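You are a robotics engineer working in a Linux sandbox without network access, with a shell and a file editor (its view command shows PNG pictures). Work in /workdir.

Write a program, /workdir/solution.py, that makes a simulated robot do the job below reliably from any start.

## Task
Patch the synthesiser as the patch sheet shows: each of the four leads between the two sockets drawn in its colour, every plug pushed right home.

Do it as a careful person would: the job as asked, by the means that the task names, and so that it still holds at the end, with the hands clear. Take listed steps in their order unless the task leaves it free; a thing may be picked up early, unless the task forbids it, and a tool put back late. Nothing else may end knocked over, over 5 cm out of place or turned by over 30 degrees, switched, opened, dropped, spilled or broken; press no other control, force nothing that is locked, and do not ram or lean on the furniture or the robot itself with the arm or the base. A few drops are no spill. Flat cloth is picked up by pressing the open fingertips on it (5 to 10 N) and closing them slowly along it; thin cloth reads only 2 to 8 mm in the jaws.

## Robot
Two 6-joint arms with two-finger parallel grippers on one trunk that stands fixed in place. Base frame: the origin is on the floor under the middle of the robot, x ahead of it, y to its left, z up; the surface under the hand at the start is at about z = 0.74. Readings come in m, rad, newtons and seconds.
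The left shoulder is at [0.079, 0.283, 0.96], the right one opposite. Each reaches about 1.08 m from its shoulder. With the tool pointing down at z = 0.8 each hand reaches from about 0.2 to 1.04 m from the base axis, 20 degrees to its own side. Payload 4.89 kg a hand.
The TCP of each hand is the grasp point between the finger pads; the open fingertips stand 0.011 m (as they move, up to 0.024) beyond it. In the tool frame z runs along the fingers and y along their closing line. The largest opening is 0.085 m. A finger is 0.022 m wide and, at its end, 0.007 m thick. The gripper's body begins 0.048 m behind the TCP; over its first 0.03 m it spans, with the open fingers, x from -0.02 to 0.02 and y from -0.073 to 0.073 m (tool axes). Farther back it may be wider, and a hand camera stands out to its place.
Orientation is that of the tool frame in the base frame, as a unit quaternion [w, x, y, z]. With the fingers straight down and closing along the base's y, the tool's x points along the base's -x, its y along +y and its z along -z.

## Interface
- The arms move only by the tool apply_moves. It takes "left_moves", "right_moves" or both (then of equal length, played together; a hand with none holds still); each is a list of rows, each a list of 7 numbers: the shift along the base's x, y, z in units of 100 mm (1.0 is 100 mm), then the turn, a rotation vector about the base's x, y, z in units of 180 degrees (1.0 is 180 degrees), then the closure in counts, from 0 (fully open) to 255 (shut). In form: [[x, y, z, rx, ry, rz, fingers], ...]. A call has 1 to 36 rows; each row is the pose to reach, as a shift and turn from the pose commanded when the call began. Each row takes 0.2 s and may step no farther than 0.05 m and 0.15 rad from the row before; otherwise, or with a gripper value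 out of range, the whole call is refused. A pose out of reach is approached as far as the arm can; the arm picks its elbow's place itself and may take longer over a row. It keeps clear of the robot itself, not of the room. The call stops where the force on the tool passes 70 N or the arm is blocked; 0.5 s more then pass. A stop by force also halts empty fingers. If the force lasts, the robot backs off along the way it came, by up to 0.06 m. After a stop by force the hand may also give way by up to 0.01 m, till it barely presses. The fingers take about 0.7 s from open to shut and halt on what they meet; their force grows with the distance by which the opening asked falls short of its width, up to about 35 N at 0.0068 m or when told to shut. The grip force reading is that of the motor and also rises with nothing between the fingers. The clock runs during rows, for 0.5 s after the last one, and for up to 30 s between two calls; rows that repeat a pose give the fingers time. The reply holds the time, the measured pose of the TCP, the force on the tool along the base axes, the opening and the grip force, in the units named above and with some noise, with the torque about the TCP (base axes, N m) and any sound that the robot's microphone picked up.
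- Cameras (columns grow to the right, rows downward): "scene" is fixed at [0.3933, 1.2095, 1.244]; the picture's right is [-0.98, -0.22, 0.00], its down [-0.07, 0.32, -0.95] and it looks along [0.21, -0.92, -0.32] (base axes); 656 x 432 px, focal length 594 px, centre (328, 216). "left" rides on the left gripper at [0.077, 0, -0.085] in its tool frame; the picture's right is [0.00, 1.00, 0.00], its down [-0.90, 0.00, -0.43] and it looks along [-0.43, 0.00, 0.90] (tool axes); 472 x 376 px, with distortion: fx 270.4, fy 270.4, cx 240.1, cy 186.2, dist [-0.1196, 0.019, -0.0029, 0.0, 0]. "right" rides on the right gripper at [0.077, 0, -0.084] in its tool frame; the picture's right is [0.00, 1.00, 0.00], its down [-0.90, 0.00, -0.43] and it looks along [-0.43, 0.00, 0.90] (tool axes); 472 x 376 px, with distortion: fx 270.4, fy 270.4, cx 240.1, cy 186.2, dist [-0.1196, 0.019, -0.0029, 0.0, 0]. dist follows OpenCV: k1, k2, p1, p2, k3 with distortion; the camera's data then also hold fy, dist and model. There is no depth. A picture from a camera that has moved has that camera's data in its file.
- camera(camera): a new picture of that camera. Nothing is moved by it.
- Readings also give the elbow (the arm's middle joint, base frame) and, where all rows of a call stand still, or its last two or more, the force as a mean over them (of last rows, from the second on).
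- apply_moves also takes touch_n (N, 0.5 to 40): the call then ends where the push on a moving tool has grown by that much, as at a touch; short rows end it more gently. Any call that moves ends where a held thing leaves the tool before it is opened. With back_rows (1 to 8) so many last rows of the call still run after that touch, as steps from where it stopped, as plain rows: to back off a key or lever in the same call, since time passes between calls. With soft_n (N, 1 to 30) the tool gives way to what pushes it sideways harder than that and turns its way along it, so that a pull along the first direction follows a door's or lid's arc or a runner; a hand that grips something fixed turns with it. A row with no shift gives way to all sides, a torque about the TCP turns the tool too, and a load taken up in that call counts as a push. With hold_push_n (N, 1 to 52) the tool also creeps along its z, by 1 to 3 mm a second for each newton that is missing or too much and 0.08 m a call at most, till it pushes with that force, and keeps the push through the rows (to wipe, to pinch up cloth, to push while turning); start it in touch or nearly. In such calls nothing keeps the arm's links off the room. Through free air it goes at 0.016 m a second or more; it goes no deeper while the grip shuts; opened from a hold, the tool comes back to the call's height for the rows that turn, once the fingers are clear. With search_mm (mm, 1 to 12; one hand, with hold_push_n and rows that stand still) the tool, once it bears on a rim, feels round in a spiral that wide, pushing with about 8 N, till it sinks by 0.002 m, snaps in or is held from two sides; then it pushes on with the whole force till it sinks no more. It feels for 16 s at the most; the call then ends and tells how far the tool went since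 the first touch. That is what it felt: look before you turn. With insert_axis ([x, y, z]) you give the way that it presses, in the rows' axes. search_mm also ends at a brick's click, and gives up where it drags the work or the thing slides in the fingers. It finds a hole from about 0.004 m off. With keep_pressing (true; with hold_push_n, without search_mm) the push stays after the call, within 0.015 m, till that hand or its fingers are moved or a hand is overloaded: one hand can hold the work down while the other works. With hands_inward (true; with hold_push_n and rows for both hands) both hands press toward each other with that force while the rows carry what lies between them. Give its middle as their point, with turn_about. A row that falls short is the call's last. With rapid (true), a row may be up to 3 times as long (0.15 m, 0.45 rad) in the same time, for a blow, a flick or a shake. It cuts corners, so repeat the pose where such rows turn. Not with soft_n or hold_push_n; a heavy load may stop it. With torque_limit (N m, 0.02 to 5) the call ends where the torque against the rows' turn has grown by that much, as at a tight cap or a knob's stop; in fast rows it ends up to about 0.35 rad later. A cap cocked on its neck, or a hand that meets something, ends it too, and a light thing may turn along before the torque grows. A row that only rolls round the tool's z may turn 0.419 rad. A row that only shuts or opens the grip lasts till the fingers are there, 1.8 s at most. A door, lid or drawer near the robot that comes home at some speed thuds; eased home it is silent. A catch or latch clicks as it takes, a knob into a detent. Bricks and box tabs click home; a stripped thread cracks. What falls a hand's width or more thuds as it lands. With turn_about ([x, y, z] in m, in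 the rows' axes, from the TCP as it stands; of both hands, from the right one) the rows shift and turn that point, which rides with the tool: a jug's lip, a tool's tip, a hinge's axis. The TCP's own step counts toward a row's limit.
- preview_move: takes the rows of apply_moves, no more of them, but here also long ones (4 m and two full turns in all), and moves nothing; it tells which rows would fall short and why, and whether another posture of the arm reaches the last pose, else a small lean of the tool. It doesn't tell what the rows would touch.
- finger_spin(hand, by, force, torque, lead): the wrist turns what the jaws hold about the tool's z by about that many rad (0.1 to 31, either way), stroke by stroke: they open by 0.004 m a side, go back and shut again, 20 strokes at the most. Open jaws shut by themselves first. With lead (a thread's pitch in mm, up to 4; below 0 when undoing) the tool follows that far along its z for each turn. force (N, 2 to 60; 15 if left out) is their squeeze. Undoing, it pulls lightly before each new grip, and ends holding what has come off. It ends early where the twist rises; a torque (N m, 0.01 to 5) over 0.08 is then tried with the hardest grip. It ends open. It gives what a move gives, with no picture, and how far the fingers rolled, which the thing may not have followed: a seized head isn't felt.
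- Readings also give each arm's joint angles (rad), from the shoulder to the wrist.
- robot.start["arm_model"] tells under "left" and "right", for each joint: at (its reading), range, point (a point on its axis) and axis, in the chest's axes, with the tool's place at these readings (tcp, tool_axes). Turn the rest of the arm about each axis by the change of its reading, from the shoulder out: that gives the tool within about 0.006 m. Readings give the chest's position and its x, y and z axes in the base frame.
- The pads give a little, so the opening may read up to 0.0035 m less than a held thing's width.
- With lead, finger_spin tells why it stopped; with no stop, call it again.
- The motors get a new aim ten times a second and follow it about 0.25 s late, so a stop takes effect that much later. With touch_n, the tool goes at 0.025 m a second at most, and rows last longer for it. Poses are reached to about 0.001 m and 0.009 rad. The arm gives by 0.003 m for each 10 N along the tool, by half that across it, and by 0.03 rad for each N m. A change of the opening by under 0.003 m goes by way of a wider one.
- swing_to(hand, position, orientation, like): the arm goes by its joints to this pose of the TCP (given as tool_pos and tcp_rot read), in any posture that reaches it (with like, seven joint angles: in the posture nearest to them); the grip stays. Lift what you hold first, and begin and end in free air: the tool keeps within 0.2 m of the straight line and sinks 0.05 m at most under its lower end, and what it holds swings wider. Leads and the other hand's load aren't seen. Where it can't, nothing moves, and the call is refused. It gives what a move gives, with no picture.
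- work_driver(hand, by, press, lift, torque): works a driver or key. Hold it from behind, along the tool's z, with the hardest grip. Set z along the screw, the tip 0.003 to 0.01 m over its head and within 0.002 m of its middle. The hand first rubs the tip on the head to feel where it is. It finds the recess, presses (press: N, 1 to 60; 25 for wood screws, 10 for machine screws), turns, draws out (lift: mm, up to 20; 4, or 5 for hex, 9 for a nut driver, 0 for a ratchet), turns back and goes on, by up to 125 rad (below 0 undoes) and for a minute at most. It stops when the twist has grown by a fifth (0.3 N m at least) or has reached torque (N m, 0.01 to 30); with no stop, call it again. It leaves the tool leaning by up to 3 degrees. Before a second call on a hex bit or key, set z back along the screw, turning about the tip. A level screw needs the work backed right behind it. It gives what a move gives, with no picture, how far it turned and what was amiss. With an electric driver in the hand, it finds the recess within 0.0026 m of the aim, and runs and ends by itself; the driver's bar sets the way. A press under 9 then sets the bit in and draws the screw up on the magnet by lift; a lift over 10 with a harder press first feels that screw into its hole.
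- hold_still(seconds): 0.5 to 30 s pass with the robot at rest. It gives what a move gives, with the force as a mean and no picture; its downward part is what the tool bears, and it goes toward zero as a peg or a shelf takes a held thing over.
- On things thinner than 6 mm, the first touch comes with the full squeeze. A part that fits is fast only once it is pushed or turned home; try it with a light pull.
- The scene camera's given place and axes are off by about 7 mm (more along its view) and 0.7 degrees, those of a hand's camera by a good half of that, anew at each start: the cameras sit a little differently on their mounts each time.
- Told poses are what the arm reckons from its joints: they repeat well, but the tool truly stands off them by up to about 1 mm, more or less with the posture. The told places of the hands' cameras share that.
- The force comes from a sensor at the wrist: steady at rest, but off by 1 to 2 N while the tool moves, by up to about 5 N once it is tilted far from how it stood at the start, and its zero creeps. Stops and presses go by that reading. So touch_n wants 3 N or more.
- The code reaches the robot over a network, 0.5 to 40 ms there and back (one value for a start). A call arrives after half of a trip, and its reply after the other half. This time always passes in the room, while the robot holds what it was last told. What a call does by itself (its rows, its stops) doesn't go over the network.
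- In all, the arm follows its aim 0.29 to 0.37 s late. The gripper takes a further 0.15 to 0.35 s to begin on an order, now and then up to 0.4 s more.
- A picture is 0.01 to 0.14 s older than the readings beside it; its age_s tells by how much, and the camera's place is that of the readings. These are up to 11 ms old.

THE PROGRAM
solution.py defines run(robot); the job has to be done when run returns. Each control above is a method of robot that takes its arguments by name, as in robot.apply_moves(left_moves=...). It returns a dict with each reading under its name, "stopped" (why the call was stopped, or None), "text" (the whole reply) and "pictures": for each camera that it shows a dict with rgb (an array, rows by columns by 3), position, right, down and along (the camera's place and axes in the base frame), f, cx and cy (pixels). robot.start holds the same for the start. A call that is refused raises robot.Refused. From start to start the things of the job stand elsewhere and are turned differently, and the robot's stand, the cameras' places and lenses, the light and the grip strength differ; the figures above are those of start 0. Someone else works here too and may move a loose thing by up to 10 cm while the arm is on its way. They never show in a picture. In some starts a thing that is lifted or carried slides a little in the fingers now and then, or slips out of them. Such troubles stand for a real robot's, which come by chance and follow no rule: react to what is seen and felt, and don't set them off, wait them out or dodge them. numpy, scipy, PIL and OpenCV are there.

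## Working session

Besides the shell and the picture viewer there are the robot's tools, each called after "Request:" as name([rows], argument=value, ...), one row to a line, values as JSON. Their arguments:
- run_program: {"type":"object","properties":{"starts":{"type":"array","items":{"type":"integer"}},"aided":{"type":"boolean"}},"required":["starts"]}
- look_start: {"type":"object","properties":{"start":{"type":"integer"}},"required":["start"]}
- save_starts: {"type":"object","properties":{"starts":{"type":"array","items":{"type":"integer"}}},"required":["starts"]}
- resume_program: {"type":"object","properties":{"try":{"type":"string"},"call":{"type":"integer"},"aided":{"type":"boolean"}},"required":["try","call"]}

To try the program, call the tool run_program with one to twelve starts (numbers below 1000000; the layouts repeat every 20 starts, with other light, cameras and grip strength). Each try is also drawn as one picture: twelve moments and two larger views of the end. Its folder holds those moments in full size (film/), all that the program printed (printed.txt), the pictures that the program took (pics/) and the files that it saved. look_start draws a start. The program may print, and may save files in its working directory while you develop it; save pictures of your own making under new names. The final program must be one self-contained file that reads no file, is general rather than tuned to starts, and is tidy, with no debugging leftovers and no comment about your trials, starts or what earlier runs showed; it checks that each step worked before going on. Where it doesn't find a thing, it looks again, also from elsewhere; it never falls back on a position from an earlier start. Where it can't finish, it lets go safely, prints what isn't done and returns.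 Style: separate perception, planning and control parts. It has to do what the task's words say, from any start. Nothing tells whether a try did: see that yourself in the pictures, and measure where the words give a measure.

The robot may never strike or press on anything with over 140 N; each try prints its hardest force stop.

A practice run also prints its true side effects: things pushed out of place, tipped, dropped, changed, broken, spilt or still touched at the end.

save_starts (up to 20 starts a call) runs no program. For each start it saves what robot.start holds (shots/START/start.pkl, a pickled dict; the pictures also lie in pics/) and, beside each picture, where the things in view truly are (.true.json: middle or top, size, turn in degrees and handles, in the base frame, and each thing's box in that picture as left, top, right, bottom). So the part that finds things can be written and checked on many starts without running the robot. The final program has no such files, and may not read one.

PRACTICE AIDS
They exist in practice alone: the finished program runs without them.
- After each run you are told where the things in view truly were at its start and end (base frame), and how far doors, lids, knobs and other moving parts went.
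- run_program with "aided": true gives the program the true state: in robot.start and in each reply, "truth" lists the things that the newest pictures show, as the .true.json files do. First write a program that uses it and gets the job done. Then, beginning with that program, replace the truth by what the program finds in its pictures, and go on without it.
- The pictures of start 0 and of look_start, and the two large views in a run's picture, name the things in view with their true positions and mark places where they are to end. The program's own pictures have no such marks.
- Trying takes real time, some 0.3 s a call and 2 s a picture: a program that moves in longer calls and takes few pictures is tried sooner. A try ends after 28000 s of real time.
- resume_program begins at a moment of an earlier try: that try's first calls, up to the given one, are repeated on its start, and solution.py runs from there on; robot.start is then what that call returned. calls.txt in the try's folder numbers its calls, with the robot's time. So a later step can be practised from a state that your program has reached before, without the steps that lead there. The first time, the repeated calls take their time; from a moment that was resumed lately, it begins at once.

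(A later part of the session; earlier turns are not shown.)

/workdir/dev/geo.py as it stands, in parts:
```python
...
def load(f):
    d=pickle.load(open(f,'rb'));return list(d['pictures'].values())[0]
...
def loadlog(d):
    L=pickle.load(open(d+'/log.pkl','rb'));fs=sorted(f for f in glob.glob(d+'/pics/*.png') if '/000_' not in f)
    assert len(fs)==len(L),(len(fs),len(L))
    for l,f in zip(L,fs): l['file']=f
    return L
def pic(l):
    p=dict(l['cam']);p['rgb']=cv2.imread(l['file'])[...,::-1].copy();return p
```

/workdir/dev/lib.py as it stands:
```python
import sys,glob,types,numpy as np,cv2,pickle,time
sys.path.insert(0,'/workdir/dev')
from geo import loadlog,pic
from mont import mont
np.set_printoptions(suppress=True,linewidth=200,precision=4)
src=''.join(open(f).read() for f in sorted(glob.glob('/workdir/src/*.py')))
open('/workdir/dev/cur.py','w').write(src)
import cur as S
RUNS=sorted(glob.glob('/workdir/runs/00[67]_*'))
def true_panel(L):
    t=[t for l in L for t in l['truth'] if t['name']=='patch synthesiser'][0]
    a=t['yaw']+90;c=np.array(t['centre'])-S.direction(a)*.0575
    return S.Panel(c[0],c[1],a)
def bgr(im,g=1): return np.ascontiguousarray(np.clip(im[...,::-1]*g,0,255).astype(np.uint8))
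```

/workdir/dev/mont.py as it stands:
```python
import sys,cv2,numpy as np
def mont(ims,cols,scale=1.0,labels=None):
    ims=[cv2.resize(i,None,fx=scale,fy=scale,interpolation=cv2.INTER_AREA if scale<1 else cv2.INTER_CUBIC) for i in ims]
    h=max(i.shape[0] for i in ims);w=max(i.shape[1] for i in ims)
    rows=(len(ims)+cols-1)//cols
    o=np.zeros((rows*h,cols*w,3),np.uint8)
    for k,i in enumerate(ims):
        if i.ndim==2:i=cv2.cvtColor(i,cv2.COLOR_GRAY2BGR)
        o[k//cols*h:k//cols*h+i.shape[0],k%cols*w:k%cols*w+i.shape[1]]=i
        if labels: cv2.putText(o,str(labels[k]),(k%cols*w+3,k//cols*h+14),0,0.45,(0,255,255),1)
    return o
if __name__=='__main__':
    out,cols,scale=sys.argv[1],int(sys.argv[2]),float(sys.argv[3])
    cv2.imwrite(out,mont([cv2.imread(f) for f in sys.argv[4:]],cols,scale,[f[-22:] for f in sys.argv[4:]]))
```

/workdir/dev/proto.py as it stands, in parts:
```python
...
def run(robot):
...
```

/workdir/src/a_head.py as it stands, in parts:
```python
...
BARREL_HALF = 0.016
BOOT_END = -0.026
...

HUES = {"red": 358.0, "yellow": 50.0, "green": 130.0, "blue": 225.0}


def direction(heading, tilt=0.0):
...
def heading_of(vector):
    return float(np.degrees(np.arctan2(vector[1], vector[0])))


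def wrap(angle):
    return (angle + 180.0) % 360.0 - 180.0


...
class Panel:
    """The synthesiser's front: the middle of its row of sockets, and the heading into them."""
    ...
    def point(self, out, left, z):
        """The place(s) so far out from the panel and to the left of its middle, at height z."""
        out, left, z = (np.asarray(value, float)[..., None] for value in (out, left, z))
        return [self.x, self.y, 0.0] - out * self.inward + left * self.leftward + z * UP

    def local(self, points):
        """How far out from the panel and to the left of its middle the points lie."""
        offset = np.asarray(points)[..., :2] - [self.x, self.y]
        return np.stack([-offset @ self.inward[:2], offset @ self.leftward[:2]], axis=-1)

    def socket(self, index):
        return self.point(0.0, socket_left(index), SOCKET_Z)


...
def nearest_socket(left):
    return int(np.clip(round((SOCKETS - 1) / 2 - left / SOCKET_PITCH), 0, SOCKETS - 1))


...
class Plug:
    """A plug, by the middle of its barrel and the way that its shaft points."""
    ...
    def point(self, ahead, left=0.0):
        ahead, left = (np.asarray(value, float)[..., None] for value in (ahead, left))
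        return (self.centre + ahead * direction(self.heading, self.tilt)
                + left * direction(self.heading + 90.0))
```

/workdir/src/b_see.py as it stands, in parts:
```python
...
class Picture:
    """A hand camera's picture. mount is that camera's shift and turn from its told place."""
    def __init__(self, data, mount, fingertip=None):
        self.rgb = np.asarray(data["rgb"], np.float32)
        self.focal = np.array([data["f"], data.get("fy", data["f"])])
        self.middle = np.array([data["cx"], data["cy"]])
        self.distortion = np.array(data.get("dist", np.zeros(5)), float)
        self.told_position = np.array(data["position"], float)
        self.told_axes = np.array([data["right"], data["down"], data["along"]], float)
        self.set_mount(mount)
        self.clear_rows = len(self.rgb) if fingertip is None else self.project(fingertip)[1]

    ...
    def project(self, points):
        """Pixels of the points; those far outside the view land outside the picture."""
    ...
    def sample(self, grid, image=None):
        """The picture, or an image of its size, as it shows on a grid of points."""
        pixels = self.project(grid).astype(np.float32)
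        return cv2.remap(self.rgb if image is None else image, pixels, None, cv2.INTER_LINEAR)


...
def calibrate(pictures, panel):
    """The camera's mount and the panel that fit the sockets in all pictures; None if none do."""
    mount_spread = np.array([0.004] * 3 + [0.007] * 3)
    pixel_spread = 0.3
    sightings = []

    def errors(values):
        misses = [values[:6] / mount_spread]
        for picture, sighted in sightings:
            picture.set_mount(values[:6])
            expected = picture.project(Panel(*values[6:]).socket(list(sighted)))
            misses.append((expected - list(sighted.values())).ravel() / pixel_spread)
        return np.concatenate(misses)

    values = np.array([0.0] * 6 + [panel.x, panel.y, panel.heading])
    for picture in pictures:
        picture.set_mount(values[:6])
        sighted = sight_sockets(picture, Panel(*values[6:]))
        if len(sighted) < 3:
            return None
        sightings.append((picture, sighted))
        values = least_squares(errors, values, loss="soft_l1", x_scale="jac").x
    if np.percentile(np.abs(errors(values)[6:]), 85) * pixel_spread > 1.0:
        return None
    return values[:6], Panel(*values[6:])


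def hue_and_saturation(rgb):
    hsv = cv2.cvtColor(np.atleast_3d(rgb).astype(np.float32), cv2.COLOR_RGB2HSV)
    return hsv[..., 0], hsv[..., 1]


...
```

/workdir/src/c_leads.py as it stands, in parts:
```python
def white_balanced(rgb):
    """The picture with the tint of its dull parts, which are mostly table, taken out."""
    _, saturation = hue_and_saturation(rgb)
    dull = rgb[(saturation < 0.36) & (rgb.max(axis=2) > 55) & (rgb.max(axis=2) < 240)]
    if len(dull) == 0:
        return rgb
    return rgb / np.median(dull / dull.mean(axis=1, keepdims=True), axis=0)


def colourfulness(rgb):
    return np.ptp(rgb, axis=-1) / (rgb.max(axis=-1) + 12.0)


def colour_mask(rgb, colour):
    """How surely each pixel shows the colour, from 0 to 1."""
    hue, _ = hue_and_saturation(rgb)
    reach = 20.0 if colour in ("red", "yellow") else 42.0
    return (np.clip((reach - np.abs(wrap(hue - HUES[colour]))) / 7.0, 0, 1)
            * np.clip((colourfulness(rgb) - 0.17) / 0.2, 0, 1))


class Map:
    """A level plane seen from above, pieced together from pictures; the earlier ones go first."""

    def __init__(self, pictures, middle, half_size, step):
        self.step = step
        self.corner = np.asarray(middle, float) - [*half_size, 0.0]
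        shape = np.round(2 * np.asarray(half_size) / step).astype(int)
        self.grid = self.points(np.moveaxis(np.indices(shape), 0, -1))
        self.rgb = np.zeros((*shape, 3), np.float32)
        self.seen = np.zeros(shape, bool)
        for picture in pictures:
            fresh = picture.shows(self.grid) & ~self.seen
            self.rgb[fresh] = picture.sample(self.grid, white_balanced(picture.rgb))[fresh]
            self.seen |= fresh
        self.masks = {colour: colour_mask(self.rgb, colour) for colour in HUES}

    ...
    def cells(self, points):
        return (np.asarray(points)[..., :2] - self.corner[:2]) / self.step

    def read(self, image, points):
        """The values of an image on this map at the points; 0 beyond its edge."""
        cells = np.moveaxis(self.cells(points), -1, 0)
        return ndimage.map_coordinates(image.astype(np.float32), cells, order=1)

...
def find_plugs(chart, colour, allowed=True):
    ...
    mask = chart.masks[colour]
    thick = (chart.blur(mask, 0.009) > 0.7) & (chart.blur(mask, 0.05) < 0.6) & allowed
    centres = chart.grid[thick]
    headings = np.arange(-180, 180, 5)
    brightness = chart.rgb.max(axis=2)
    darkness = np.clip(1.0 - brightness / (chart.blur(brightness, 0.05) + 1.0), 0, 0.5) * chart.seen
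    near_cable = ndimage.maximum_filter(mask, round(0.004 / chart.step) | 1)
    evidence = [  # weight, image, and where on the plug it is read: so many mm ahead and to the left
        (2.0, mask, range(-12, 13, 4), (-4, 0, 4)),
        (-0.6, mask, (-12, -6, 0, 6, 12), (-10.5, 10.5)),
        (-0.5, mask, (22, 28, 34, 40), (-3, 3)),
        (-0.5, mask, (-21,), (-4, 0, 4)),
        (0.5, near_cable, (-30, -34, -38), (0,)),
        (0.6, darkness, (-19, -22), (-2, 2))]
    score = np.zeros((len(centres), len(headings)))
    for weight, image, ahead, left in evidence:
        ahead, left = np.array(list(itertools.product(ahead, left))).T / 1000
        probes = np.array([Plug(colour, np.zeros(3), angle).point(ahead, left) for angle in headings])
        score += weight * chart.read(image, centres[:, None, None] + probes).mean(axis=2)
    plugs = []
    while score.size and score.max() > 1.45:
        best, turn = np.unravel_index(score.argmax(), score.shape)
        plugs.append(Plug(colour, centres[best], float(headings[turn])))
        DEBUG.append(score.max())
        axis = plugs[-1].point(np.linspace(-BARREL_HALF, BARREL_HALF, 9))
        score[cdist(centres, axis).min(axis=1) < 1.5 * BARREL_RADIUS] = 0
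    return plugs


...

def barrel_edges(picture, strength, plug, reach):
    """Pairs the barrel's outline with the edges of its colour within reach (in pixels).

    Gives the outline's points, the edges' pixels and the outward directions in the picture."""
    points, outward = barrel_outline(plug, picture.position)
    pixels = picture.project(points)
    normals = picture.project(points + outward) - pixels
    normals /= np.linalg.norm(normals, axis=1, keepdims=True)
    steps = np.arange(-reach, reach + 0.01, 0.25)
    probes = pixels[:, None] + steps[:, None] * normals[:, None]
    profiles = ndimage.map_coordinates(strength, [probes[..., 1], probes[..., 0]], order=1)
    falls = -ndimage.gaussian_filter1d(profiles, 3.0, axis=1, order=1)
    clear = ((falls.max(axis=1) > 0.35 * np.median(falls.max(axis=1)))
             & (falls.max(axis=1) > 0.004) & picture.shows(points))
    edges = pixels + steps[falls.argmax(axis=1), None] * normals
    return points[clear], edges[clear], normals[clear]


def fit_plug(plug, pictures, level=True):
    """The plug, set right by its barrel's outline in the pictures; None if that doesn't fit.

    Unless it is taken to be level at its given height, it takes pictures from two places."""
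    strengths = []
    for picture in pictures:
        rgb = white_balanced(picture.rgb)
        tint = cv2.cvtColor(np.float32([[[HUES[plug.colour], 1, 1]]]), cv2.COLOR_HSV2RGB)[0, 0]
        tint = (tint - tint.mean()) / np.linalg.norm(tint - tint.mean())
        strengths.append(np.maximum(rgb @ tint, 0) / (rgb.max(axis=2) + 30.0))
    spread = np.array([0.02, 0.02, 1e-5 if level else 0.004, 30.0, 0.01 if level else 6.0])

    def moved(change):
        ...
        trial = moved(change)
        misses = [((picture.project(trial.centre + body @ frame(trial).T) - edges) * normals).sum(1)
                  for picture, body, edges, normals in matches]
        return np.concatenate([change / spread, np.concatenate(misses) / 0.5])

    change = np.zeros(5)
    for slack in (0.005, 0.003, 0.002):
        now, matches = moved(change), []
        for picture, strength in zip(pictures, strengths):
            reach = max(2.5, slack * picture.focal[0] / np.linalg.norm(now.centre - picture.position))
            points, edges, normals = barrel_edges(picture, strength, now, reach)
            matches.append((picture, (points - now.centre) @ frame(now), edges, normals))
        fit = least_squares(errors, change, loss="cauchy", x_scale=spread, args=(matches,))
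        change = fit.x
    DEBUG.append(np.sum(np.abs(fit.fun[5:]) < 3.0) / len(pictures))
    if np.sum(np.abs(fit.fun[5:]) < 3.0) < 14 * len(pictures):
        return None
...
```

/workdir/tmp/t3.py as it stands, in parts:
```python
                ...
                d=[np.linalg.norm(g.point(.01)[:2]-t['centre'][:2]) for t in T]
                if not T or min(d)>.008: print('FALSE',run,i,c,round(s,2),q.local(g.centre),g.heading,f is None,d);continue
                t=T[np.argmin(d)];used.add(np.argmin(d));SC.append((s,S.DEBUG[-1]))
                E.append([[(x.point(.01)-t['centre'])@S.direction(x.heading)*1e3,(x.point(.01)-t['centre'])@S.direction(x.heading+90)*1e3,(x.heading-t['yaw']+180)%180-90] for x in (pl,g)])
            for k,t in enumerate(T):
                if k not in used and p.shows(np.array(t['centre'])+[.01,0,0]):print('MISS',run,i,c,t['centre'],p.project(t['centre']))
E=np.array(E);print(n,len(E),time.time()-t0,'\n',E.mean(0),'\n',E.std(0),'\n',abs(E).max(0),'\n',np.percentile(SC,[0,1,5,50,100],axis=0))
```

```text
FALSE /workdir/runs/006_start1 15 red 1.63 [ 0.2681 -0.1489] 4.173311785224981 False [np.float64(0.0969229939391863), np.float64(0.09518930144907992)]
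FALSE /workdir/runs/006_start1 15 red 1.58 [ 0.2868 -0.2166] -20.0 True [np.float64(0.11844240132490291), np.float64(0.07923101494828086)]
FALSE /workdir/runs/006_start1 15 red 1.46 [ 0.2418 -0.1625] 165.0 True [np.float64(0.08739716966341654), np.float64(0.08190447154595173)]
FALSE /workdir/runs/006_start1 15 yellow 2.14 [0.1551 0.038 ] -171.746303524905 False [np.float64(0.08269616624169074), np.float64(0.060828284681119914)]
FALSE /workdir/runs/006_start1 15 yellow 2.04 [0.1675 0.0876] -169.55210855378786 False [np.float64(0.06189335094715415), np.float64(0.07815778803694623)]
FALSE /workdir/runs/006_start1 15 yellow 1.81 [0.209 0.016] 0.0 True [np.float64(0.11996781183162056), np.float64(0.09966431308223031)]
FALSE /workdir/runs/006_start1 15 yellow 1.73 [0.2346 0.085 ] 175.0 True [np.float64(0.12748121059477827), np.float64(0.14195029827793773)]
FALSE /workdir/runs/006_start1 15 yellow 1.67 [0.2645 0.0384] -95.0 True [np.float64(0.16560506275647843), np.float64(0.1608185658725599)]
FALSE /workdir/runs/006_start1 15 yellow 1.66 [0.2432 0.0164] 164.86799092637784 False [np.float64(0.15943699064781086), np.float64(0.15023845377742157)]
FALSE /workdir/runs/006_start1 15 yellow 1.54 [0.2556 0.0759] -155.0 True [np.float64(0.14985843248654515), np.float64(0.1592866601146769)]
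FALSE /workdir/runs/006_start1 15 yellow 1.51 [0.1865 0.0265] 15.0 True [np.float64(0.09569009749581962), np.float64(0.07434140026823821)]
FALSE /workdir/runs/006_start1 15 yellow 1.49 [0.2088 0.0874] 13.708395172938113 False [np.float64(0.08201095606281956), np.float64(0.09972100493875746)]
FALSE /workdir/runs/006_start1 15 blue 2.06 [0.1543 0.1934] 155.91707991798432 False [np.float64(0.08277324812979718), np.float64(0.060450402772012996)]
FALSE /workdir/runs/006_start1 15 blue 2.0 [0.1447 0.243 ] -191.23737402849537 False [np.float64(0.060918402054877155), np.float64(0.07563156702086508)]
FALSE /workdir/runs/006_start1 15 blue 1.55 [0.2243 0.2695] -180.0 True [np.float64(0.14328766893287934), np.float64(0.1534863798165076)]
FALSE /workdir/runs/006_start1 15 blue 1.54 [0.1898 0.265 ] -5.0 True [np.float64(0.08896646678910342), np.float64(0.10705885664531115)]
FALSE /workdir/runs/006_start1 27 red 2.11 [ 0.2478 -0.215 ] 165.0 True [np.float64(0.0767421195007419), np.float64(0.062188192880362786)]
FALSE /workdir/runs/006_start1 27 red 2.0 [ 0.2568 -0.1596] -180.0 True [np.float64(0.06361146749729918), np.float64(0.09504600386710245)]
FALSE /workdir/runs/006_start1 27 red 1.65 [ 0.2869 -0.1506] 0.0 True [np.float64(0.07399219151792596), np.float64(0.10849962423700249)]
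FALSE /workdir/runs/006_start1 27 red 1.64 [ 0.3333 -0.2166] -180.0 True [np.float64(0.1517670473371486), np.float64(0.14724659830156217)]
FALSE /workdir/runs/006_start1 27 red 1.51 [ 0.3018 -0.2196] -10.0 True [np.float64(0.1088932651784786), np.float64(0.09576769569529721)]
FALSE /workdir/runs/006_start1 27 red 1.45 [ 0.3573 -0.1941] 135.0 True [np.float64(0.16371932065769426), np.float64(0.17202201538021478)]
FALSE /workdir/runs/006_start1 27 yellow 2.23 [0.155 0.031] -165.0 True [np.float64(0.08850045416437985), np.float64(0.06336633604783423)]
FALSE /workdir/runs/006_start1 27 yellow 2.12 [0.1672 0.0861] -165.9209529503554 False [np.float64(0.06179215113340286), np.float64(0.07854033858828798)]
FALSE /workdir/runs/006_start1 27 yellow 1.73 [0.2316 0.079 ] -180.0 True [np.float64(0.12558245357871417), np.float64(0.1389752577858698)]
FALSE /workdir/runs/006_start1 27 yellow 1.72 [0.2165 0.004 ] -10.0 True [np.float64(0.1345736271953697), np.float64(0.11230811939573779)]
FALSE /workdir/runs/006_start1 27 yellow 1.67 [0.2615 0.0309] -95.0 True [np.float64(0.1660923980213594), np.float64(0.15977655780314545)]
FALSE /workdir/runs/006_start1 27 yellow 1.6 [0.1925 0.0115] 10.0 True [np.float64(0.11108940491455385), np.float64(0.08592463306068025)]
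FALSE /workdir/runs/006_start1 27 yellow 1.6 [0.251 0.013] -60.0 True [np.float64(0.16181966181430457), np.float64(0.14809384069394468)]
FALSE /workdir/runs/006_start1 27 yellow 1.54 [0.2061 0.085 ] 175.0 True [np.float64(0.09920370418957142), np.float64(0.11596956610916255)]
FALSE /workdir/runs/006_start1 27 yellow 1.54 [0.2526 0.0685] -160.0 True [np.float64(0.14864224760808487), np.float64(0.1571383662039968)]
FALSE /workdir/runs/006_start1 27 blue 2.04 [0.1544 0.1941] 156.12366317972317 False [np.float64(0.08255772412890693), np.float64(0.06068849016738132)]
FALSE /workdir/runs/006_start1 27 blue 2.02 [0.1449 0.2434] -191.28326935850706 False [np.float64(0.061158718323778546), np.float64(0.07608213898722718)]
FALSE /workdir/runs/006_start1 27 blue 1.57 [0.2153 0.271 ] 170.0 True [np.float64(0.1350223168492842), np.float64(0.14759351031136772)]
< truncated lines 109-1206 >
...)]
FALSE /workdir/runs/007_start32 10 red 1.62 [ 0.2447 -0.1974] 30.0 True [np.float64(0.08064382509292688), np.float64(0.10481322861103988)]
FALSE /workdir/runs/007_start32 10 red 1.59 [ 0.2135 -0.1887] -145.0 True [np.float64(0.06899351813598788), np.float64(0.08981234437407469)]
FALSE /workdir/runs/007_start32 10 red 1.54 [ 0.2671 -0.2764] -45.0 True [np.float64(0.15833120347897953), np.float64(0.14546591810696816)]
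FALSE /workdir/runs/007_start32 10 red 1.52 [ 0.2211 -0.264 ] 15.0 True [np.float64(0.11417350032825029), np.float64(0.09271316657555537)]
FALSE /workdir/runs/007_start32 10 yellow 2.07 [0.125  0.0025] -165.0 True [np.float64(0.08083192105772312), np.float64(0.06183539394746875)]
FALSE /workdir/runs/007_start32 10 yellow 1.66 [ 0.1937 -0.0406] -160.5051732449583 False [np.float64(0.1539851123727572), np.float64(0.1429086181927581)]
FALSE /workdir/runs/007_start32 10 yellow 1.59 [ 0.2289 -0.0272] -75.0 True [np.float64(0.16422158333342), np.float64(0.1599495072423952)]
FALSE /workdir/runs/007_start32 10 yellow 1.58 [0.2146 0.0274] -170.0 True [np.float64(0.1287595033979109), np.float64(0.1447192231723159)]
FALSE /workdir/runs/007_start32 10 yellow 1.55 [ 0.2134 -0.0401] -45.0 True [np.float64(0.15791517538581235), np.float64(0.14686594983746087)]
FALSE /workdir/runs/007_start32 10 yellow 1.52 [ 0.1673 -0.0307] 15.0 True [np.float64(0.11518206320043439), np.float64(0.09586640672949447)]
FALSE /workdir/runs/007_start32 10 yellow 1.49 [ 0.1454 -0.0134] -155.0 True [np.float64(0.10489378567637041), np.float64(0.08760513026908404)]
FALSE /workdir/runs/007_start32 11 red 2.07 [ 0.1792 -0.2348] -169.5054118243898 False [np.float64(0.0834355210809955), np.float64(0.061297459454766265)]
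FALSE /workdir/runs/007_start32 11 red 1.64 [ 0.2447 -0.1989] 30.0 True [np.float64(0.08124407835443276), np.float64(0.1044891699359926)]
FALSE /workdir/runs/007_start32 11 red 1.6 [ 0.249  -0.2787] -150.0 True [np.float64(0.15761162101580015), np.float64(0.14388800470406948)]
FALSE /workdir/runs/007_start32 11 red 1.53 [ 0.2755 -0.2152] -160.0 True [np.float64(0.13604924107776373), np.float64(0.15174242089866682)]
FALSE /workdir/runs/007_start32 11 red 1.5 [ 0.2239 -0.2672] 15.0 True [np.float64(0.11822003101571568), np.float64(0.09682003311618152)]
FALSE /workdir/runs/007_start32 11 red 1.49 [ 0.2209 -0.1935] -155.0 True [np.float64(0.07774590274536869), np.float64(0.09741888040256312)]
FALSE /workdir/runs/007_start32 11 yellow 1.97 [0.125  0.0017] -163.1204462253898 False [np.float64(0.08180932677635921), np.float64(0.062227282288198696)]
FALSE /workdir/runs/007_start32 11 yellow 1.67 [ 0.1923 -0.0437] -150.0 True [np.float64(0.15631206694307445), np.float64(0.1434565886784886)]
FALSE /workdir/runs/007_start32 11 yellow 1.6 [0.216  0.0259] -170.0 True [np.float64(0.13069123733982566), np.float64(0.14619453942516658)]
FALSE /workdir/runs/007_start32 11 yellow 1.55 [ 0.2337 -0.0214] 130.0 True [np.float64(0.16151268625722578), np.float64(0.1660991478289553)]
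FALSE /workdir/runs/007_start32 11 yellow 1.51 [ 0.1454 -0.0134] -155.0 True [np.float64(0.10489378567637041), np.float64(0.08760513026908404)]
FALSE /workdir/runs/007_start32 11 yellow 1.49 [ 0.1672 -0.0322] 15.0 True [np.float64(0.11649384899555176), np.float64(0.09669683091970706)]
FALSE /workdir/runs/007_start32 11 yellow 1.48 [ 0.2149 -0.0416] -45.0 True [np.float64(0.16003324261336935), np.float64(0.14889944038134342)]
FALSE /workdir/runs/007_start32 11 yellow 1.46 [0.232  0.0117] -140.0 True [np.float64(0.15099950269590154), np.float64(0.16135090148878606)]
FALSE /workdir/runs/007_start32 11 blue 1.61 [0.214  0.2406] 165.0 True [np.float64(0.1334998290088475), np.float64(0.14829879722636152)]
FALSE /workdir/runs/007_start32 11 blue 1.58 [0.1503 0.2221] -180.0 True [np.float64(0.06742198198454605), np.float64(0.0854189361215634)]
FALSE /workdir/runs/007_start32 11 blue 1.46 [0.2338 0.1708] -55.0 True [np.float64(0.144569756019514), np.float64(0.1277757602194883)]
FALSE /workdir/runs/007_start36 5 red 2.0 [ 0.1523 -0.1944] 145.0 True [np.float64(0.07834393835331253), np.float64(0.06208755331723757)]
FALSE /workdir/runs/007_start36 5 red 1.98 [ 0.1308 -0.1466] 165.0 True [np.float64(0.0620209094354201), np.float64(0.08179164213641363)]
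FALSE /workdir/runs/007_start36 5 red 1.72 [ 0.2121 -0.1744] -40.0 True [np.float64(0.1206970271614594), np.float64(0.10552221096215961)]
FALSE /workdir/runs/007_start36 5 red 1.59 [ 0.2345 -0.1592] 150.0 True [np.float64(0.15961114560242845), np.float64(0.15149088821063697)]
FALSE /workdir/runs/007_start36 5 red 1.53 [ 0.1539 -0.131 ] 160.30288261404075 False [np.float64(0.0898038952022334), np.float64(0.10721613233182244)]
FALSE /workdir/runs/007_start36 5 red 1.47 [ 0.2348 -0.1187] -142.86021831560748 False [np.float64(0.16493026035707034), np.float64(0.1658547897063525)]
FALSE /workdir/runs/007_start36 5 red 1.47 [ 0.18   -0.1843] 145.73214310755205 False [np.float64(0.1042346312794656), np.float64(0.091372153192532)]
FALSE /workdir/runs/007_start36 5 red 1.46 [ 0.2399 -0.132 ] -104.27818799376391 False [np.float64(0.16077318657213174), np.float64(0.15665569268219398)]
FALSE /workdir/runs/007_start36 5 yellow 2.24 [ 0.1033 -0.0006] -163.00255616378502 False [np.float64(0.08347145482294195), np.float64(0.06170402032374534)]
FALSE /workdir/runs/007_start36 5 yellow 2.13 [0.1162 0.0515] -170.72540062397303 False [np.float64(0.06195514508972227), np.float64(0.08114582291703742)]
FALSE /workdir/runs/007_start36 5 yellow 1.78 [ 0.1582 -0.0204] 0.0 True [np.float64(0.11896706444502873), np.float64(0.10052199145129957)]
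FALSE /workdir/runs/007_start36 5 yellow 1.69 [0.1921 0.0474] -180.0 True [np.float64(0.13715427567845404), np.float64(0.1523148176624615)]
FALSE /workdir/runs/007_start36 5 yellow 1.66 [0.212  0.0011] -90.0 True [np.float64(0.1638984609634023), np.float64(0.1600694032250993)]
FALSE /workdir/runs/007_start36 5 yellow 1.63 [ 0.2016 -0.0155] -60.0 True [np.float64(0.15852327586662016), np.float64(0.148018481664339)]
FALSE /workdir/runs/007_start36 5 yellow 1.62 [0.1665 0.0517] 20.0 True [np.float64(0.09160103426575057), np.float64(0.11151519487889129)]
FALSE /workdir/runs/007_start36 5 yellow 1.61 [ 0.1852 -0.0231] -175.0 True [np.float64(0.15709965479001808), np.float64(0.14645879463813935)]
FALSE /workdir/runs/007_start36 5 yellow 1.61 [ 0.1251 -0.0087] -165.0 True [np.float64(0.1030330665978805), np.float64(0.08484863029630672)]
FALSE /workdir/runs/007_start36 5 yellow 1.58 [0.1425 0.0515] -165.0 True [np.float64(0.08769436734698755), np.float64(0.10479398510880508)]
FALSE /workdir/runs/007_start36 5 blue 1.98 [0.1694 0.2332] 155.0 True [np.float64(0.06428851076574085), np.float64(0.08268235881370511)]
FALSE /workdir/runs/007_start36 5 blue 1.78 [0.1938 0.187 ] 135.0 True [np.float64(0.07873972397619303), np.float64(0.06045317175744221)]
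FALSE /workdir/runs/007_start36 5 blue 1.6 [0.1991 0.2635] -30.0 True [np.float64(0.08608040463272551), np.float64(0.1064748500365867)]
FALSE /workdir/runs/007_start36 5 blue 1.57 [0.2214 0.2802] 135.0 True [np.float64(0.1338042369677275), np.float64(0.1493928233691415)]
FALSE /workdir/runs/007_start36 5 blue 1.57 [0.2424 0.2834] 165.0 True [np.float64(0.15244206305720873), np.float64(0.1618513547993066)]
FALSE /workdir/runs/007_start36 5 blue 1.49 [0.2684 0.2251] 135.0 True [np.float64(0.154995554899315), np.float64(0.14397313597416117)]
FALSE /workdir/runs/007_start36 10 red 2.07 [ 0.1501 -0.1958] 145.0 True [np.float64(0.07675259205908581), np.float64(0.05977891950537583)]
FALSE /workdir/runs/007_start36 10 red 2.07 [ 0.1299 -0.1459] 151.51379623075573 False [np.float64(0.06169937196261329), np.float64(0.08371465549799417)]
FALSE /workdir/runs/007_start36 10 red 1.73 [ 0.21   -0.1774] -40.0 True [np.float64(0.11904068545607545), np.float64(0.10275853572238812)]
FALSE /workdir/runs/007_start36 10 red 1.6 [ 0.2324 -0.1638] 155.0 True [np.float64(0.15766981434436603), np.float64(0.14805338201219403)]
FALSE /workdir/runs/007_start36 10 red 1.54 [ 0.2342 -0.1211] -139.79781523718984 False [np.float64(0.1634260427718818), np.float64(0.16376838539614974)]
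FALSE /workdir/runs/007_start36 10 red 1.54 [ 0.1524 -0.1341] 157.4156100541719 False [np.float64(0.08708931829743749), np.float64(0.1041613887899266)]
FALSE /workdir/runs/007_start36 10 red 1.53 [ 0.1755 -0.1881] 150.0 True [np.float64(0.10089228849411773), np.float64(0.08614228065901754)]
FALSE /workdir/runs/007_start36 10 red 1.52 [ 0.2408 -0.1394] -101.79937266162403 False [np.float64(0.16012535627885974), np.float64(0.15372128258328846)]
FALSE /workdir/runs/007_start36 10 yellow 2.26 [ 0.1023 -0.0012] -171.32824797607748 False [np.float64(0.08215819763816276), np.float64(0.06038566087068905)]
FALSE /workdir/runs/007_start36 10 yellow 2.12 [0.1172 0.05  ] -160.0 True [np.float64(0.0628167042957234), np.float64(0.07963674682350345)]
FALSE /workdir/runs/007_start36 10 yellow 1.79 [ 0.1562 -0.0208] 6.914024184720756 False [np.float64(0.1167228360017286), np.float64(0.09803090805204628)]
FALSE /workdir/runs/007_start36 10 yellow 1.7 [ 0.1999 -0.0169] 134.23321503935534 False [np.float64(0.15910720290929609), np.float64(0.15454670112397095)]
FALSE /workdir/runs/007_start36 10 yellow 1.67 [0.1667 0.0503] 20.0 True [np.float64(0.09129904081375681), np.float64(0.110640633109519)]
FALSE /workdir/runs/007_start36 10 yellow 1.62 [0.2135 0.0041] 120.0 True [np.float64(0.16063656437545648), np.float64(0.16432354124712256)]
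FALSE /workdir/runs/007_start36 10 yellow 1.61 [ 0.1266 -0.0114] -165.0 True [np.float64(0.10576420701081546), np.float64(0.08668039205185887)]
FALSE /workdir/runs/007_start36 10 yellow 1.6 [0.1968 0.043 ] -165.0 True [np.float64(0.14190747288515038), np.float64(0.15464201803613087)]
FALSE /workdir/runs/007_start36 10 yellow 1.55 [0.1427 0.0487] -165.0 True [np.float64(0.08782165338623471), np.float64(0.1034846156930067)]
FALSE /workdir/runs/007_start36 10 yellow 1.47 [0.2125 0.0234] 86.0354351063433 False [np.float64(0.1485048358081845), np.float64(0.15882957901912045)]
FALSE /workdir/runs/007_start36 10 blue 2.08 [0.1969 0.1844] 138.26238245951825 False [np.float64(0.08147720256261921), np.float64(0.060909116640764455)]
FALSE /workdir/runs/007_start36 10 blue 2.04 [0.1687 0.2303] 155.0 True [np.float64(0.061247779853127), np.float64(0.07946406399047069)]
FALSE /workdir/runs/007_start36 10 blue 1.59 [0.2135 0.2726] 130.0 True [np.float64(0.12174754539987787), np.float64(0.13853965181861802)]
FALSE /workdir/runs/007_start36 10 blue 1.57 [0.2494 0.2788] -180.0 True [np.float64(0.15414405885776322), np.float64(0.16050657734195553)]
FALSE /workdir/runs/007_start36 10 blue 1.55 [0.2394 0.2007] -40.0 True [np.float64(0.10826644782886541), np.float64(0.08679409255012137)]
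FALSE /workdir/runs/007_start36 10 blue 1.55 [0.2648 0.2204] -75.0 True [np.float64(0.13830550235373076), np.float64(0.12134524867201385)]
FALSE /workdir/runs/007_start36 10 blue 1.47 [0.186  0.2485] 153.75229330820133 False [np.float64(0.0855320166334649), np.float64(0.10293132152074046)]
FALSE /workdir/runs/007_start36 10 blue 1.46 [0.2709 0.2563] 87.67842266186777 False [np.float64(0.15865479828687185), np.float64(0.15939106056651992)]
FALSE /workdir/runs/007_start36 11 red 1.98 [ 0.1297 -0.1466] 154.6477696256854 False [np.float64(0.06119507580677246), np.float64(0.08264535909011846)]
FALSE /workdir/runs/007_start36 11 red 1.96 [ 0.1516 -0.1973] 145.0 True [np.float64(0.07860370800059217), np.float64(0.06044916658552139)]
FALSE /workdir/runs/007_start36 11 red 1.66 [ 0.215  -0.1763] -44.71035308728053 False [np.float64(0.12450170267085392), np.float64(0.1082080905165425)]
FALSE /workdir/runs/007_start36 11 red 1.6 [ 0.1527 -0.1343] 155.0 True [np.float64(0.08738049804295392), np.float64(0.10447193406889951)]
FALSE /workdir/runs/007_start36 11 red 1.56 [ 0.192 -0.185] -30.0 True [np.float64(0.10126782052004443), np.float64(0.08281830384411124)]
FALSE /workdir/runs/007_start36 11 red 1.56 [ 0.2386 -0.1296] -113.80431072189015 False [np.float64(0.16161745499275515), np.float64(0.15851271149943946)]
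FALSE /workdir/runs/007_start36 11 red 1.52 [ 0.2409 -0.1448] -95.91341944450483 False [np.float64(0.15863929592042011), np.float64(0.15053162488862362)]
FALSE /workdir/runs/007_start36 11 yellow 2.02 [ 0.103  -0.0013] -172.27674071577158 False [np.float64(0.08251463436470971), np.float64(0.06104808641630135)]
FALSE /workdir/runs/007_start36 11 yellow 1.94 [0.1156 0.0491] -168.16224305923606 False [np.float64(0.06147001894901869), np.float64(0.07869216954982591)]
FALSE /workdir/runs/007_start36 11 yellow 1.77 [0.1908 0.0444] -180.0 True [np.float64(0.1356237257669003), np.float64(0.1498273972429748)]
FALSE /workdir/runs/007_start36 11 yellow 1.73 [ 0.1566 -0.0232] 0.0 True [np.float64(0.11965496495330138), np.float64(0.09967328935920887)]
FALSE /workdir/runs/007_start36 11 yellow 1.68 [0.1412 0.0487] 5.0 True [np.float64(0.06648725847740655), np.float64(0.08501553307780867)]
FALSE /workdir/runs/007_start36 11 yellow 1.65 [ 0.1822 -0.0276] -175.0 True [np.float64(0.15680188663419467), np.float64(0.14431789312070048)]
FALSE /workdir/runs/007_start36 11 yellow 1.65 [ 0.212  -0.0019] -90.0 True [np.float64(0.1647647159796978), np.float64(0.16003707572178166)]
FALSE /workdir/runs/007_start36 11 yellow 1.6 [0.0785 0.0063] 25.0 True [np.float64(0.05541238932280805), np.float64(0.0156163322118878)]
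FALSE /workdir/runs/007_start36 11 yellow 1.59 [ 0.194  -0.0235] -37.45064580767934 False [np.float64(0.152783252732013), np.float64(0.1389372791760905)]
FALSE /workdir/runs/007_start36 11 yellow 1.51 [ 0.1266 -0.0114] -165.0 True [np.float64(0.10576420701081546), np.float64(0.08668039205185887)]
FALSE /workdir/runs/007_start36 11 yellow 1.49 [0.2073 0.034 ] -150.0 True [np.float64(0.15364247993308447), np.float64(0.1626119067555664)]
FALSE /workdir/runs/007_start36 11 blue 2.16 [0.1947 0.1899] 157.30261483201926 False [np.float64(0.08065987907819908), np.float64(0.06202620254692223)]
FALSE /workdir/runs/007_start36 11 blue 2.16 [0.1687 0.2318] 150.0 True [np.float64(0.062013757044585484), np.float64(0.08149050451156366)]
FALSE /workdir/runs/007_start36 11 blue 1.61 [0.2394 0.1992] -40.0 True [np.float64(0.10843632270777159), np.float64(0.08620920402429537)]
FALSE /workdir/runs/007_start36 11 blue 1.6 [0.1896 0.2484] 135.0 True [np.float64(0.08837297932542866), np.float64(0.10595429394301766)]
FALSE /workdir/runs/007_start36 11 blue 1.54 [0.2737 0.2369] 125.0 True [np.float64(0.160386604808205), np.float64(0.15333052718612888)]
FALSE /workdir/runs/007_start36 11 blue 1.47 [0.2618 0.2128] 145.0 True [np.float64(0.14655006324327047), np.float64(0.13177198754716912)]
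65 406 141.1275782585144 
 [[-0.5919 -0.625   0.6527]
 [-0.438  -0.4342  0.4044]] 
 [[1.3428 2.1148 3.077 ]
 [1.0827 1.9072 2.6187]] 
 [[ 8.7652 11.3053 17.    ]
 [ 3.6606  7.5901 20.0021]] 
 [[ 1.596  10.    ]
 [ 2.1169 13.05  ]
 [ 2.4264 18.    ]
 [ 2.7157 28.    ]
 [ 2.8    30.    ]]
```

```bash
cd /workdir && python - <<'E'
s=open('src/c_leads.py').read()
a=s.index('def colour_mask');b=s.index('class Map')
s=s[:a]+'''def colour_mask(rgb, colour):
    """How much of each pixel shows the colour, from 0 to 1."""
    hue, _ = hue_and_saturation(rgb)
    reach = 20.0 if colour in ("red", "yellow") else 42.0
    strength = np.clip((reach - np.abs(wrap(hue - HUES[colour]))) / 7.0, 0, 1) * colourfulness(rgb)
    return np.clip((strength / COLOURFULNESS[colour] - 0.3) / 0.7, 0, 1)


'''+s[b:]
s=s.replace("(-0.6, mask, (-12, -6, 0, 6, 12), (-10.5, 10.5))","(-0.5, mask, (-12, -6, 0, 6, 12), (-10.5, 10.5))")
s=s.replace("(2.0, mask, range(-12, 13, 4), (-4, 0, 4))","(2.0, mask, range(-12, 13, 4), (-4.5, 0, 4.5))")
s=s.replace("axis = plugs[-1].point(np.linspace(-BARREL_HALF, BARREL_HALF, 9))","axis = plugs[-1].point(np.linspace(BOOT_END - 0.01, BARREL_HALF, 12))")
open('src/c_leads.py','w').write(s)
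s=open('src/a_head.py').read()
s=s.replace('''"blue": 225.0}
''','''"blue": 225.0}
COLOURFULNESS = {"red": 0.6, "yellow": 0.62, "green": 0.46, "blue": 0.58}
''')
open('src/a_head.py','w').write(s)
s=open('tmp/t3.py').read()
s=s.replace("q.local(g.centre),g.heading,f is None,d)","np.round(q.local(g.centre),3),round(g.heading),f is None)").replace("'FALSE',run","'FALSE',run[-8:]").replace("'MISS',run","'MISS',run[-8:]")
s=s.replace("            for k,t in enumerate(T):","                if i in(5,10):D.setdefault((run[-8:],l['side']),[]).append([t['centre'][1]-p.position[1],*(g.point(.01)-t['centre'])[:2]*1e3])\n            for k,t in enumerate(T):").replace("E=[];","D={};E=[];")
s+='''
for k,v in D.items():
    v=np.array(v);print(k,'x: slope,off',np.round(np.polyfit(v[:,0],v[:,1],1),1),'y',np.round(np.polyfit(v[:,0],v[:,2],1),1))
'''
open('tmp/t3.py','w').write(s)
E
python tmp/t3.py > tmp/o.txt; grep -c FALSE tmp/o.txt; grep FALSE tmp/o.txt | sort -k5 -r | head -6; grep MISS tmp/o.txt | head -5;  grep -v -E 'FALSE|MISS' tmp/o.txt | head -30
```

```text
13
FALSE 6_start6 75 red 1.92 [0.067 0.011] 75 False
FALSE start207 5 yellow 1.7 [0.145 0.064] 185 False
FALSE 6_start1 5 yellow 1.68 [0.155 0.039] -155 False
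FALSE 6_start6 51 red 1.66 [ 0.153 -0.067] -19 False
FALSE _start36 5 yellow 1.65 [ 0.107 -0.002] -161 False
FALSE 6_start6 99 yellow 1.62 [ 0.087 -0.001] 148 False
MISS _start26 10 yellow [0.733, 0.004, 0.747] [278.2164 207.6038]
MISS _start32 10 yellow [0.713, 0.168, 0.747] [293.0649 184.0067]
65 403 42.26458215713501 
 [[-0.8407 -0.7281  0.5459]
 [-0.4454 -0.3986  0.4049]] 
 [[1.2694 1.9462 2.5979]
 [1.084  1.8382 2.3686]] 
 [[ 3.9331  7.5114 14.    ]
 [ 3.6606  7.4109 20.9439]] 
 [[ 1.6497 13.    ]
 [ 1.825  16.    ]
 [ 2.0663 18.    ]
 [ 2.5874 28.    ]
 [ 2.7968 30.    ]]
('6_start1', 'left') x: slope,off [-0.7 -0.7] y [ 3.1 -0.2]
('6_start1', 'right') x: slope,off [ 1.1 -0.9] y [-0.4 -2.4]
('_start12', 'left') x: slope,off [ 2.5 -0.5] y [3.2 0.8]
('_start12', 'right') x: slope,off [ 5.7 -0.9] y [ 4.8 -1.9]
('6_start2', 'left') x: slope,off [-0.3 -0.1] y [ 0.9 -0.4]
('6_start2', 'right') x: slope,off [ 1.9 -0.1] y [ 0.8 -2. ]
('6_start6', 'left') x: slope,off [-2.9  0.1] y [3.  1.4]
('6_start6', 'right') x: slope,off [-1.8 -0.4] y [2.1 1.2]
('start104', 'left') x: slope,off [-2.4 -1.4] y [2.3 0.1]
('start104', 'right') x: slope,off [1.3 0.3] y [ 2.1 -1.7]
('start207', 'left') x: slope,off [ 1.8 -0.8] y [6.4 0.8]
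('start207', 'right') x: slope,off [ 1.3 -0.2] y [2.3 0.1]
('_start23', 'left') x: slope,off [-5.  -0.1] y [1.2 1.6]
('_start23', 'right') x: slope,off [-4.3 -1.6] y [-9.2 -0.8]
('_start25', 'left') x: slope,off [ 1.8 -0.5] y [-0.4  0.2]
('_start25', 'right') x: slope,off [ 2.5 -0.7] y [-0.2 -0.7]
('_start26', 'left') x: slope,off [-4.2  0.7] y [2.2 2.3]
('_start26', 'right') x: slope,off [-2.7  0. ] y [-1.8 -0.6]
```

```bash
cd /workdir && python - <<'E'
s=open('src/c_leads.py').read()
s=s.replace('''    return rgb / np.median(dull / dull.mean(axis=1, keepdims=True), axis=0)
''','''    tint = np.median(dull / dull.max(axis=1, keepdims=True), axis=0)
    return np.minimum(rgb / tint, 255.0)
''')
open('src/c_leads.py','w').write(s)
E
cat > tmp/t2.py <<'E'
import sys;sys.path.insert(0,'dev')
from lib import *
M=pickle.load(open('tmp/mounts.pkl','rb'))
ims=[]
for run,i in [('007_start26',10),('007_start32',10),('007_start207',5),('006_start1',5),('007_start25',10),('007_start26',9)]:
    run='/workdir/runs/'+run;l=loadlog(run)[i];m,q=M[run,l['side']];q=S.Panel(*q)
    p=S.Picture(pic(l),m);ch=S.Map([p],q.point(.15,.08,S.LYING_Z),(.12,.2),.001)
    raw=p.sample(ch.grid)
    ims+=[bgr(raw),bgr(ch.rgb),bgr(np.dstack([ch.masks['yellow']+ch.masks['red'],ch.masks['yellow']+ch.masks['green'],ch.masks['blue']]),255)]
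    for t in l['truth']:
        if t['name']=='yellow jack plug':c=ch.cells(np.array(t['centre'])-[.01,0,0]).astype(int);print(raw[c[0],c[1]].round(),ch.rgb[c[0],c[1]].round(),end='  ')
    print(raw.reshape(-1,3).max(0))
cv2.imwrite('tmp/a.png',mont(ims,3,.9))
E
python tmp/t2.py
```

```text
[255. 253. 170.] [255. 255. 223.]  [255. 254. 162.] [255. 255. 216.]  [255. 255. 255.]
[255. 255. 191.] [255. 255. 228.]  [255. 254. 167.] [255. 254. 199.]  [255. 255. 255.]
[217. 180.  51.] [220. 180.  63.]  [193. 156.  37.] [196. 156.  45.]  [246.3281 218.5781 193.0693]
[226. 189.  60.] [226. 191.  75.]  [225. 186.  56.] [225. 189.  70.]  [233.2734 203.5938 227.2754]
[255. 247. 129.] [255. 249. 159.]  [255. 237. 107.] [255. 239. 132.]  [255.    255.    253.498]
[255. 238.  87.] [255. 254. 114.]  [255. 255. 130.] [255. 255. 170.]  [255.     255.     248.9141]
```

View /workdir/tmp/a.png

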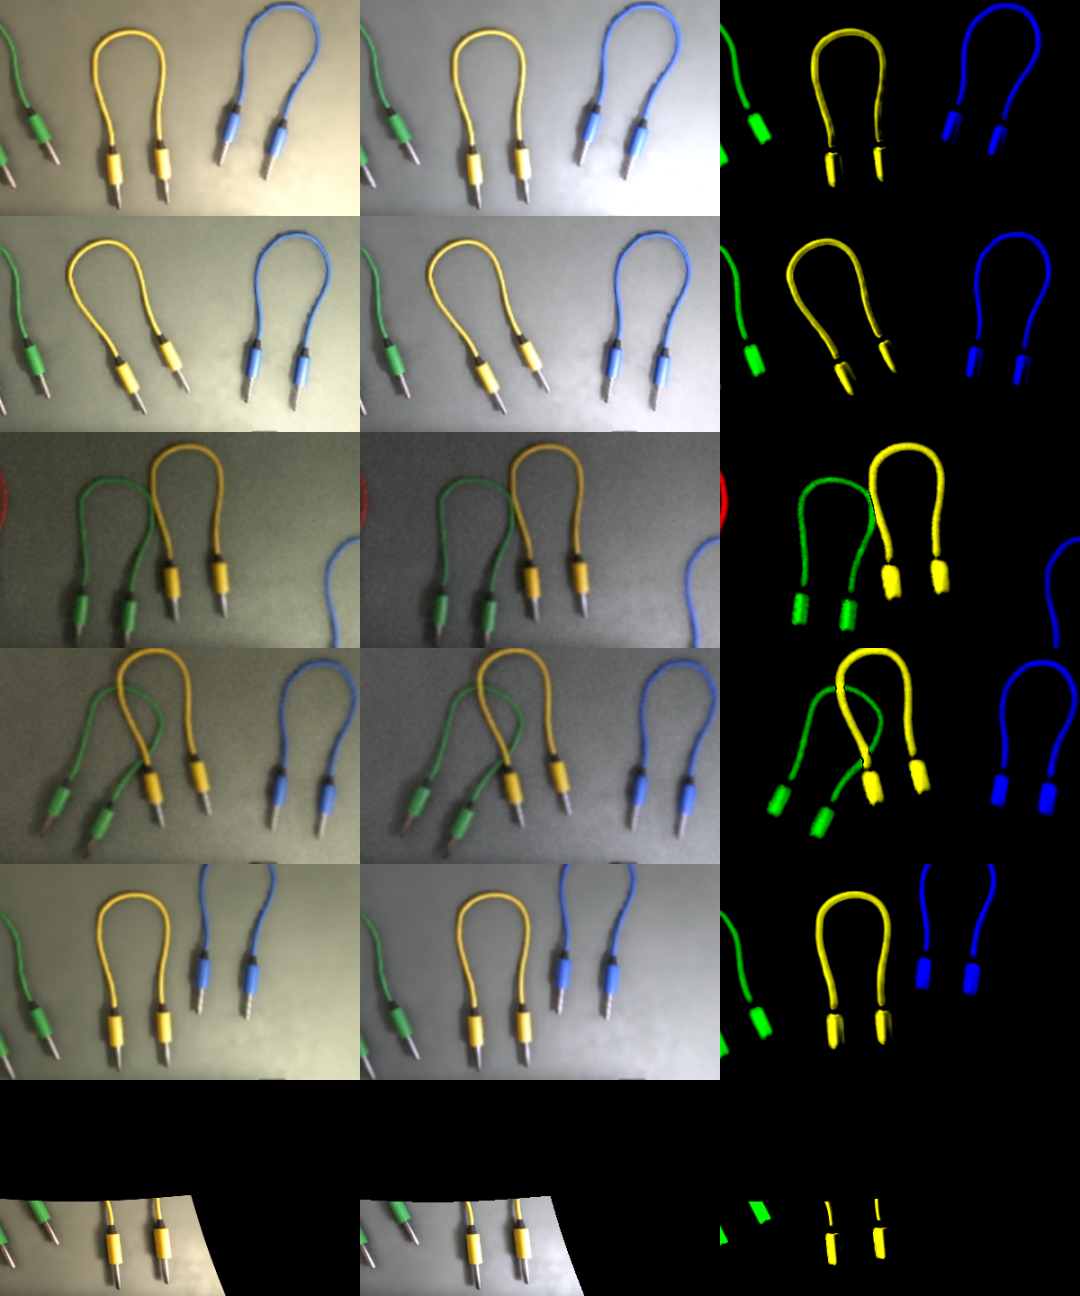

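```bash
cd /workdir && python - <<'E'
s=open('src/c_leads.py').read()
a=s.index('def colour_mask');b=s.index('class Map')
s=s[:a]+'''def colour_mask(rgb, colour):
    """How much of each pixel shows the colour, from 0 to 1. Glare is allowed to pale it."""
    hue, _ = hue_and_saturation(rgb)
    reach = 20.0 if colour in ("red", "yellow") else 42.0
    strength = np.clip((reach - np.abs(wrap(hue - HUES[colour]))) / 7.0, 0, 1) * colourfulness(rgb)
    glare = np.clip((rgb[..., :2].min(axis=-1) - 215.0) / 40.0, 0, 1) * (colour == "yellow")
    return np.clip((strength / (COLOURFULNESS[colour] * (1 - 0.7 * glare)) - 0.3) / 0.7, 0, 1)


'''+s[b:]
a=s.index('    strengths = []');b=s.index('    spread = np.array')
s=s[:a]+'''    masks = [colour_mask(picture.balanced, plug.colour) for picture in pictures]
'''+s[b:]
s=s.replace("for picture, strength in zip(pictures, strengths)","for picture, mask in zip(pictures, masks)").replace("barrel_edges(picture, strength,","barrel_edges(picture, mask,").replace("map_coordinates(strength,","map_coordinates(mask,")
s=s.replace("picture.sample(self.grid, white_balanced(picture.rgb))","picture.sample(self.grid, picture.balanced)")
s=s.replace("> 0.004) & picture.shows","> 0.01) & picture.shows")
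open('src/c_leads.py','w').write(s)
s=open('src/b_see.py').read()
s=s.replace('''        self.focal =''','''        self.balanced = white_balanced(self.rgb)
        self.focal =''')
open('src/b_see.py','w').write(s)
E
python tmp/t3.py > tmp/o.txt; grep -c FALSE tmp/o.txt; grep FALSE tmp/o.txt | sort -k5 -r | head -4; grep MISS tmp/o.txt | head -5;  grep -v -E 'FALSE|MISS' tmp/o.txt | head -12
cat > tmp/reach.py <<'E'
import pickle,numpy as np
from scipy.spatial.transform import Rotation as Rot
from scipy.optimize import least_squares
d=pickle.load(open('shots/0/start.pkl','rb'));AM=d['arm_model']
def ori(yaw=0,pitch=0,roll=0): return Rot.from_euler('ZYZ',[yaw,-pitch,roll],degrees=True).as_matrix()@np.diag([-1.,1,-1])
if __name__=='__main__':
    print(AM['right']);print({tuple(np.round(pickle.load(open(f'shots/{i}/start.pkl','rb'))['chest position'],3)) for i in range(40)})
    P=np.array([[pickle.load(open(f'shots/{i}/start.pkl','rb'))[s+'_tool_pos'] for s in('left','right')] for i in range(40)]);print(P.min(0),P.max(0))
E
python tmp/reach.py
```

```text
19
FALSE 6_start6 75 red 1.93 [0.067 0.008] 64 False
FALSE start207 5 yellow 1.7 [0.152 0.064] 175 True
FALSE 6_start1 5 yellow 1.69 [0.161 0.037] -175 True
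FALSE 6_start6 51 red 1.67 [ 0.153 -0.068] -18 False
65 405 55.88312911987305 
 [[-0.766  -0.5878  0.6716]
 [-0.5356 -0.4024  0.5347]] 
 [[1.2662 1.7305 2.4882]
 [1.0209 1.594  2.0531]] 
 [[ 4.3407  6.0114 14.    ]
 [ 3.3445  6.5589 16.1821]] 
 [[ 1.7031 12.    ]
 [ 1.9363 14.04  ]
 [ 2.1486 20.    ]
 [ 2.6128 28.    ]
 [ 2.797  30.    ]]
{'at': [0.3351, 0.20822, 0.0, 1.62508, 1.83399, 1.57045, 0.33667], 'range': [[-2.96706, 2.96706], [-1.65806, 1.95477], [0.0, 0.0], [0.03491, 2.86234], [-1.15192, 4.76475], [-2.96706, 2.96706], [-3.05433, 3.05433]], 'point': [[0.06, -0.42, 0.0], [0.0146, -0.2897, 0.0], [0.0146, -0.2897, 0.0], [0.1407, -0.3845, 0.4158], [0.4982, -0.26, 0.3141], [0.4565, -0.1401, 0.3141], [0.5509, -0.1072, 0.2141]], 'axis': [[0.0, 0.0, 1.0], [-0.3288, 0.9444, 0.0], [0.0, 0.0, 0.0], [-0.3288, 0.9444, 0.0], [0.3288, -0.9444, 0.0], [-0.9444, -0.3288, -0.0006], [0.0004, 0.0006, -1.0]], 'slides': [False, False, False, False, False, False, False], 'tcp': [0.551, -0.1071, 0.0721], 'tool_axes': [[-1.0, 0.0017, -0.0004], [0.0017, 1.0, 0.0006], [0.0004, 0.0006, -1.0]]}
{(np.float64(-0.0), np.float64(0.0), np.float64(0.96))}
[[ 0.4785  0.1148  1.0103]
 [ 0.4998 -0.4335  1.011 ]] [[ 0.7008  0.4365  1.1069]
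 [ 0.7044 -0.101   1.1189]]
```

```bash
cd /workdir && cat > tmp/t2.py <<'E'
import sys;sys.path.insert(0,'dev')
from lib import *
M=pickle.load(open('tmp/mounts.pkl','rb'))
ims=[]
for run in RUNS[:4]:
    L=loadlog(run);k=0
    for i,l in enumerate(L):
        if l['tag']!='held' or l['pos'][2]<.785:continue
        m,q=M[run,l['side']];q=S.Panel(*q);p=S.Picture(pic(l),m)
        im=bgr(255*(p.balanced[185:345,200:280]/255)**.7);im=cv2.resize(im,None,fx=2.3,fy=2.3,interpolation=cv2.INTER_CUBIC)
        c=l['pos']+l['rot']@[-.002,0,.0185];pl=S.Plug(l['col'],c,S.heading_of(-l['rot'][:,0]))
        for X,col in [(pl.point(S.SHAFT_END),(0,0,255)),(pl.point(.016)+.007*S.UP,(0,255,0)),(pl.point(-.016)+.007*S.UP,(0,255,0)),(q.socket(S.nearest_socket(q.local(c)[1])),(255,0,255))]:
            u=(p.project(X)-[200,185]+.5)*2.3;cv2.circle(im,(int(u[0]),int(u[1])),1,col,-1)
        if k<8:ims.append(im)
        k+=1
cv2.imwrite('tmp/a.png',mont(ims,8))
E
python tmp/t2.py
```

```text
(no output)
```

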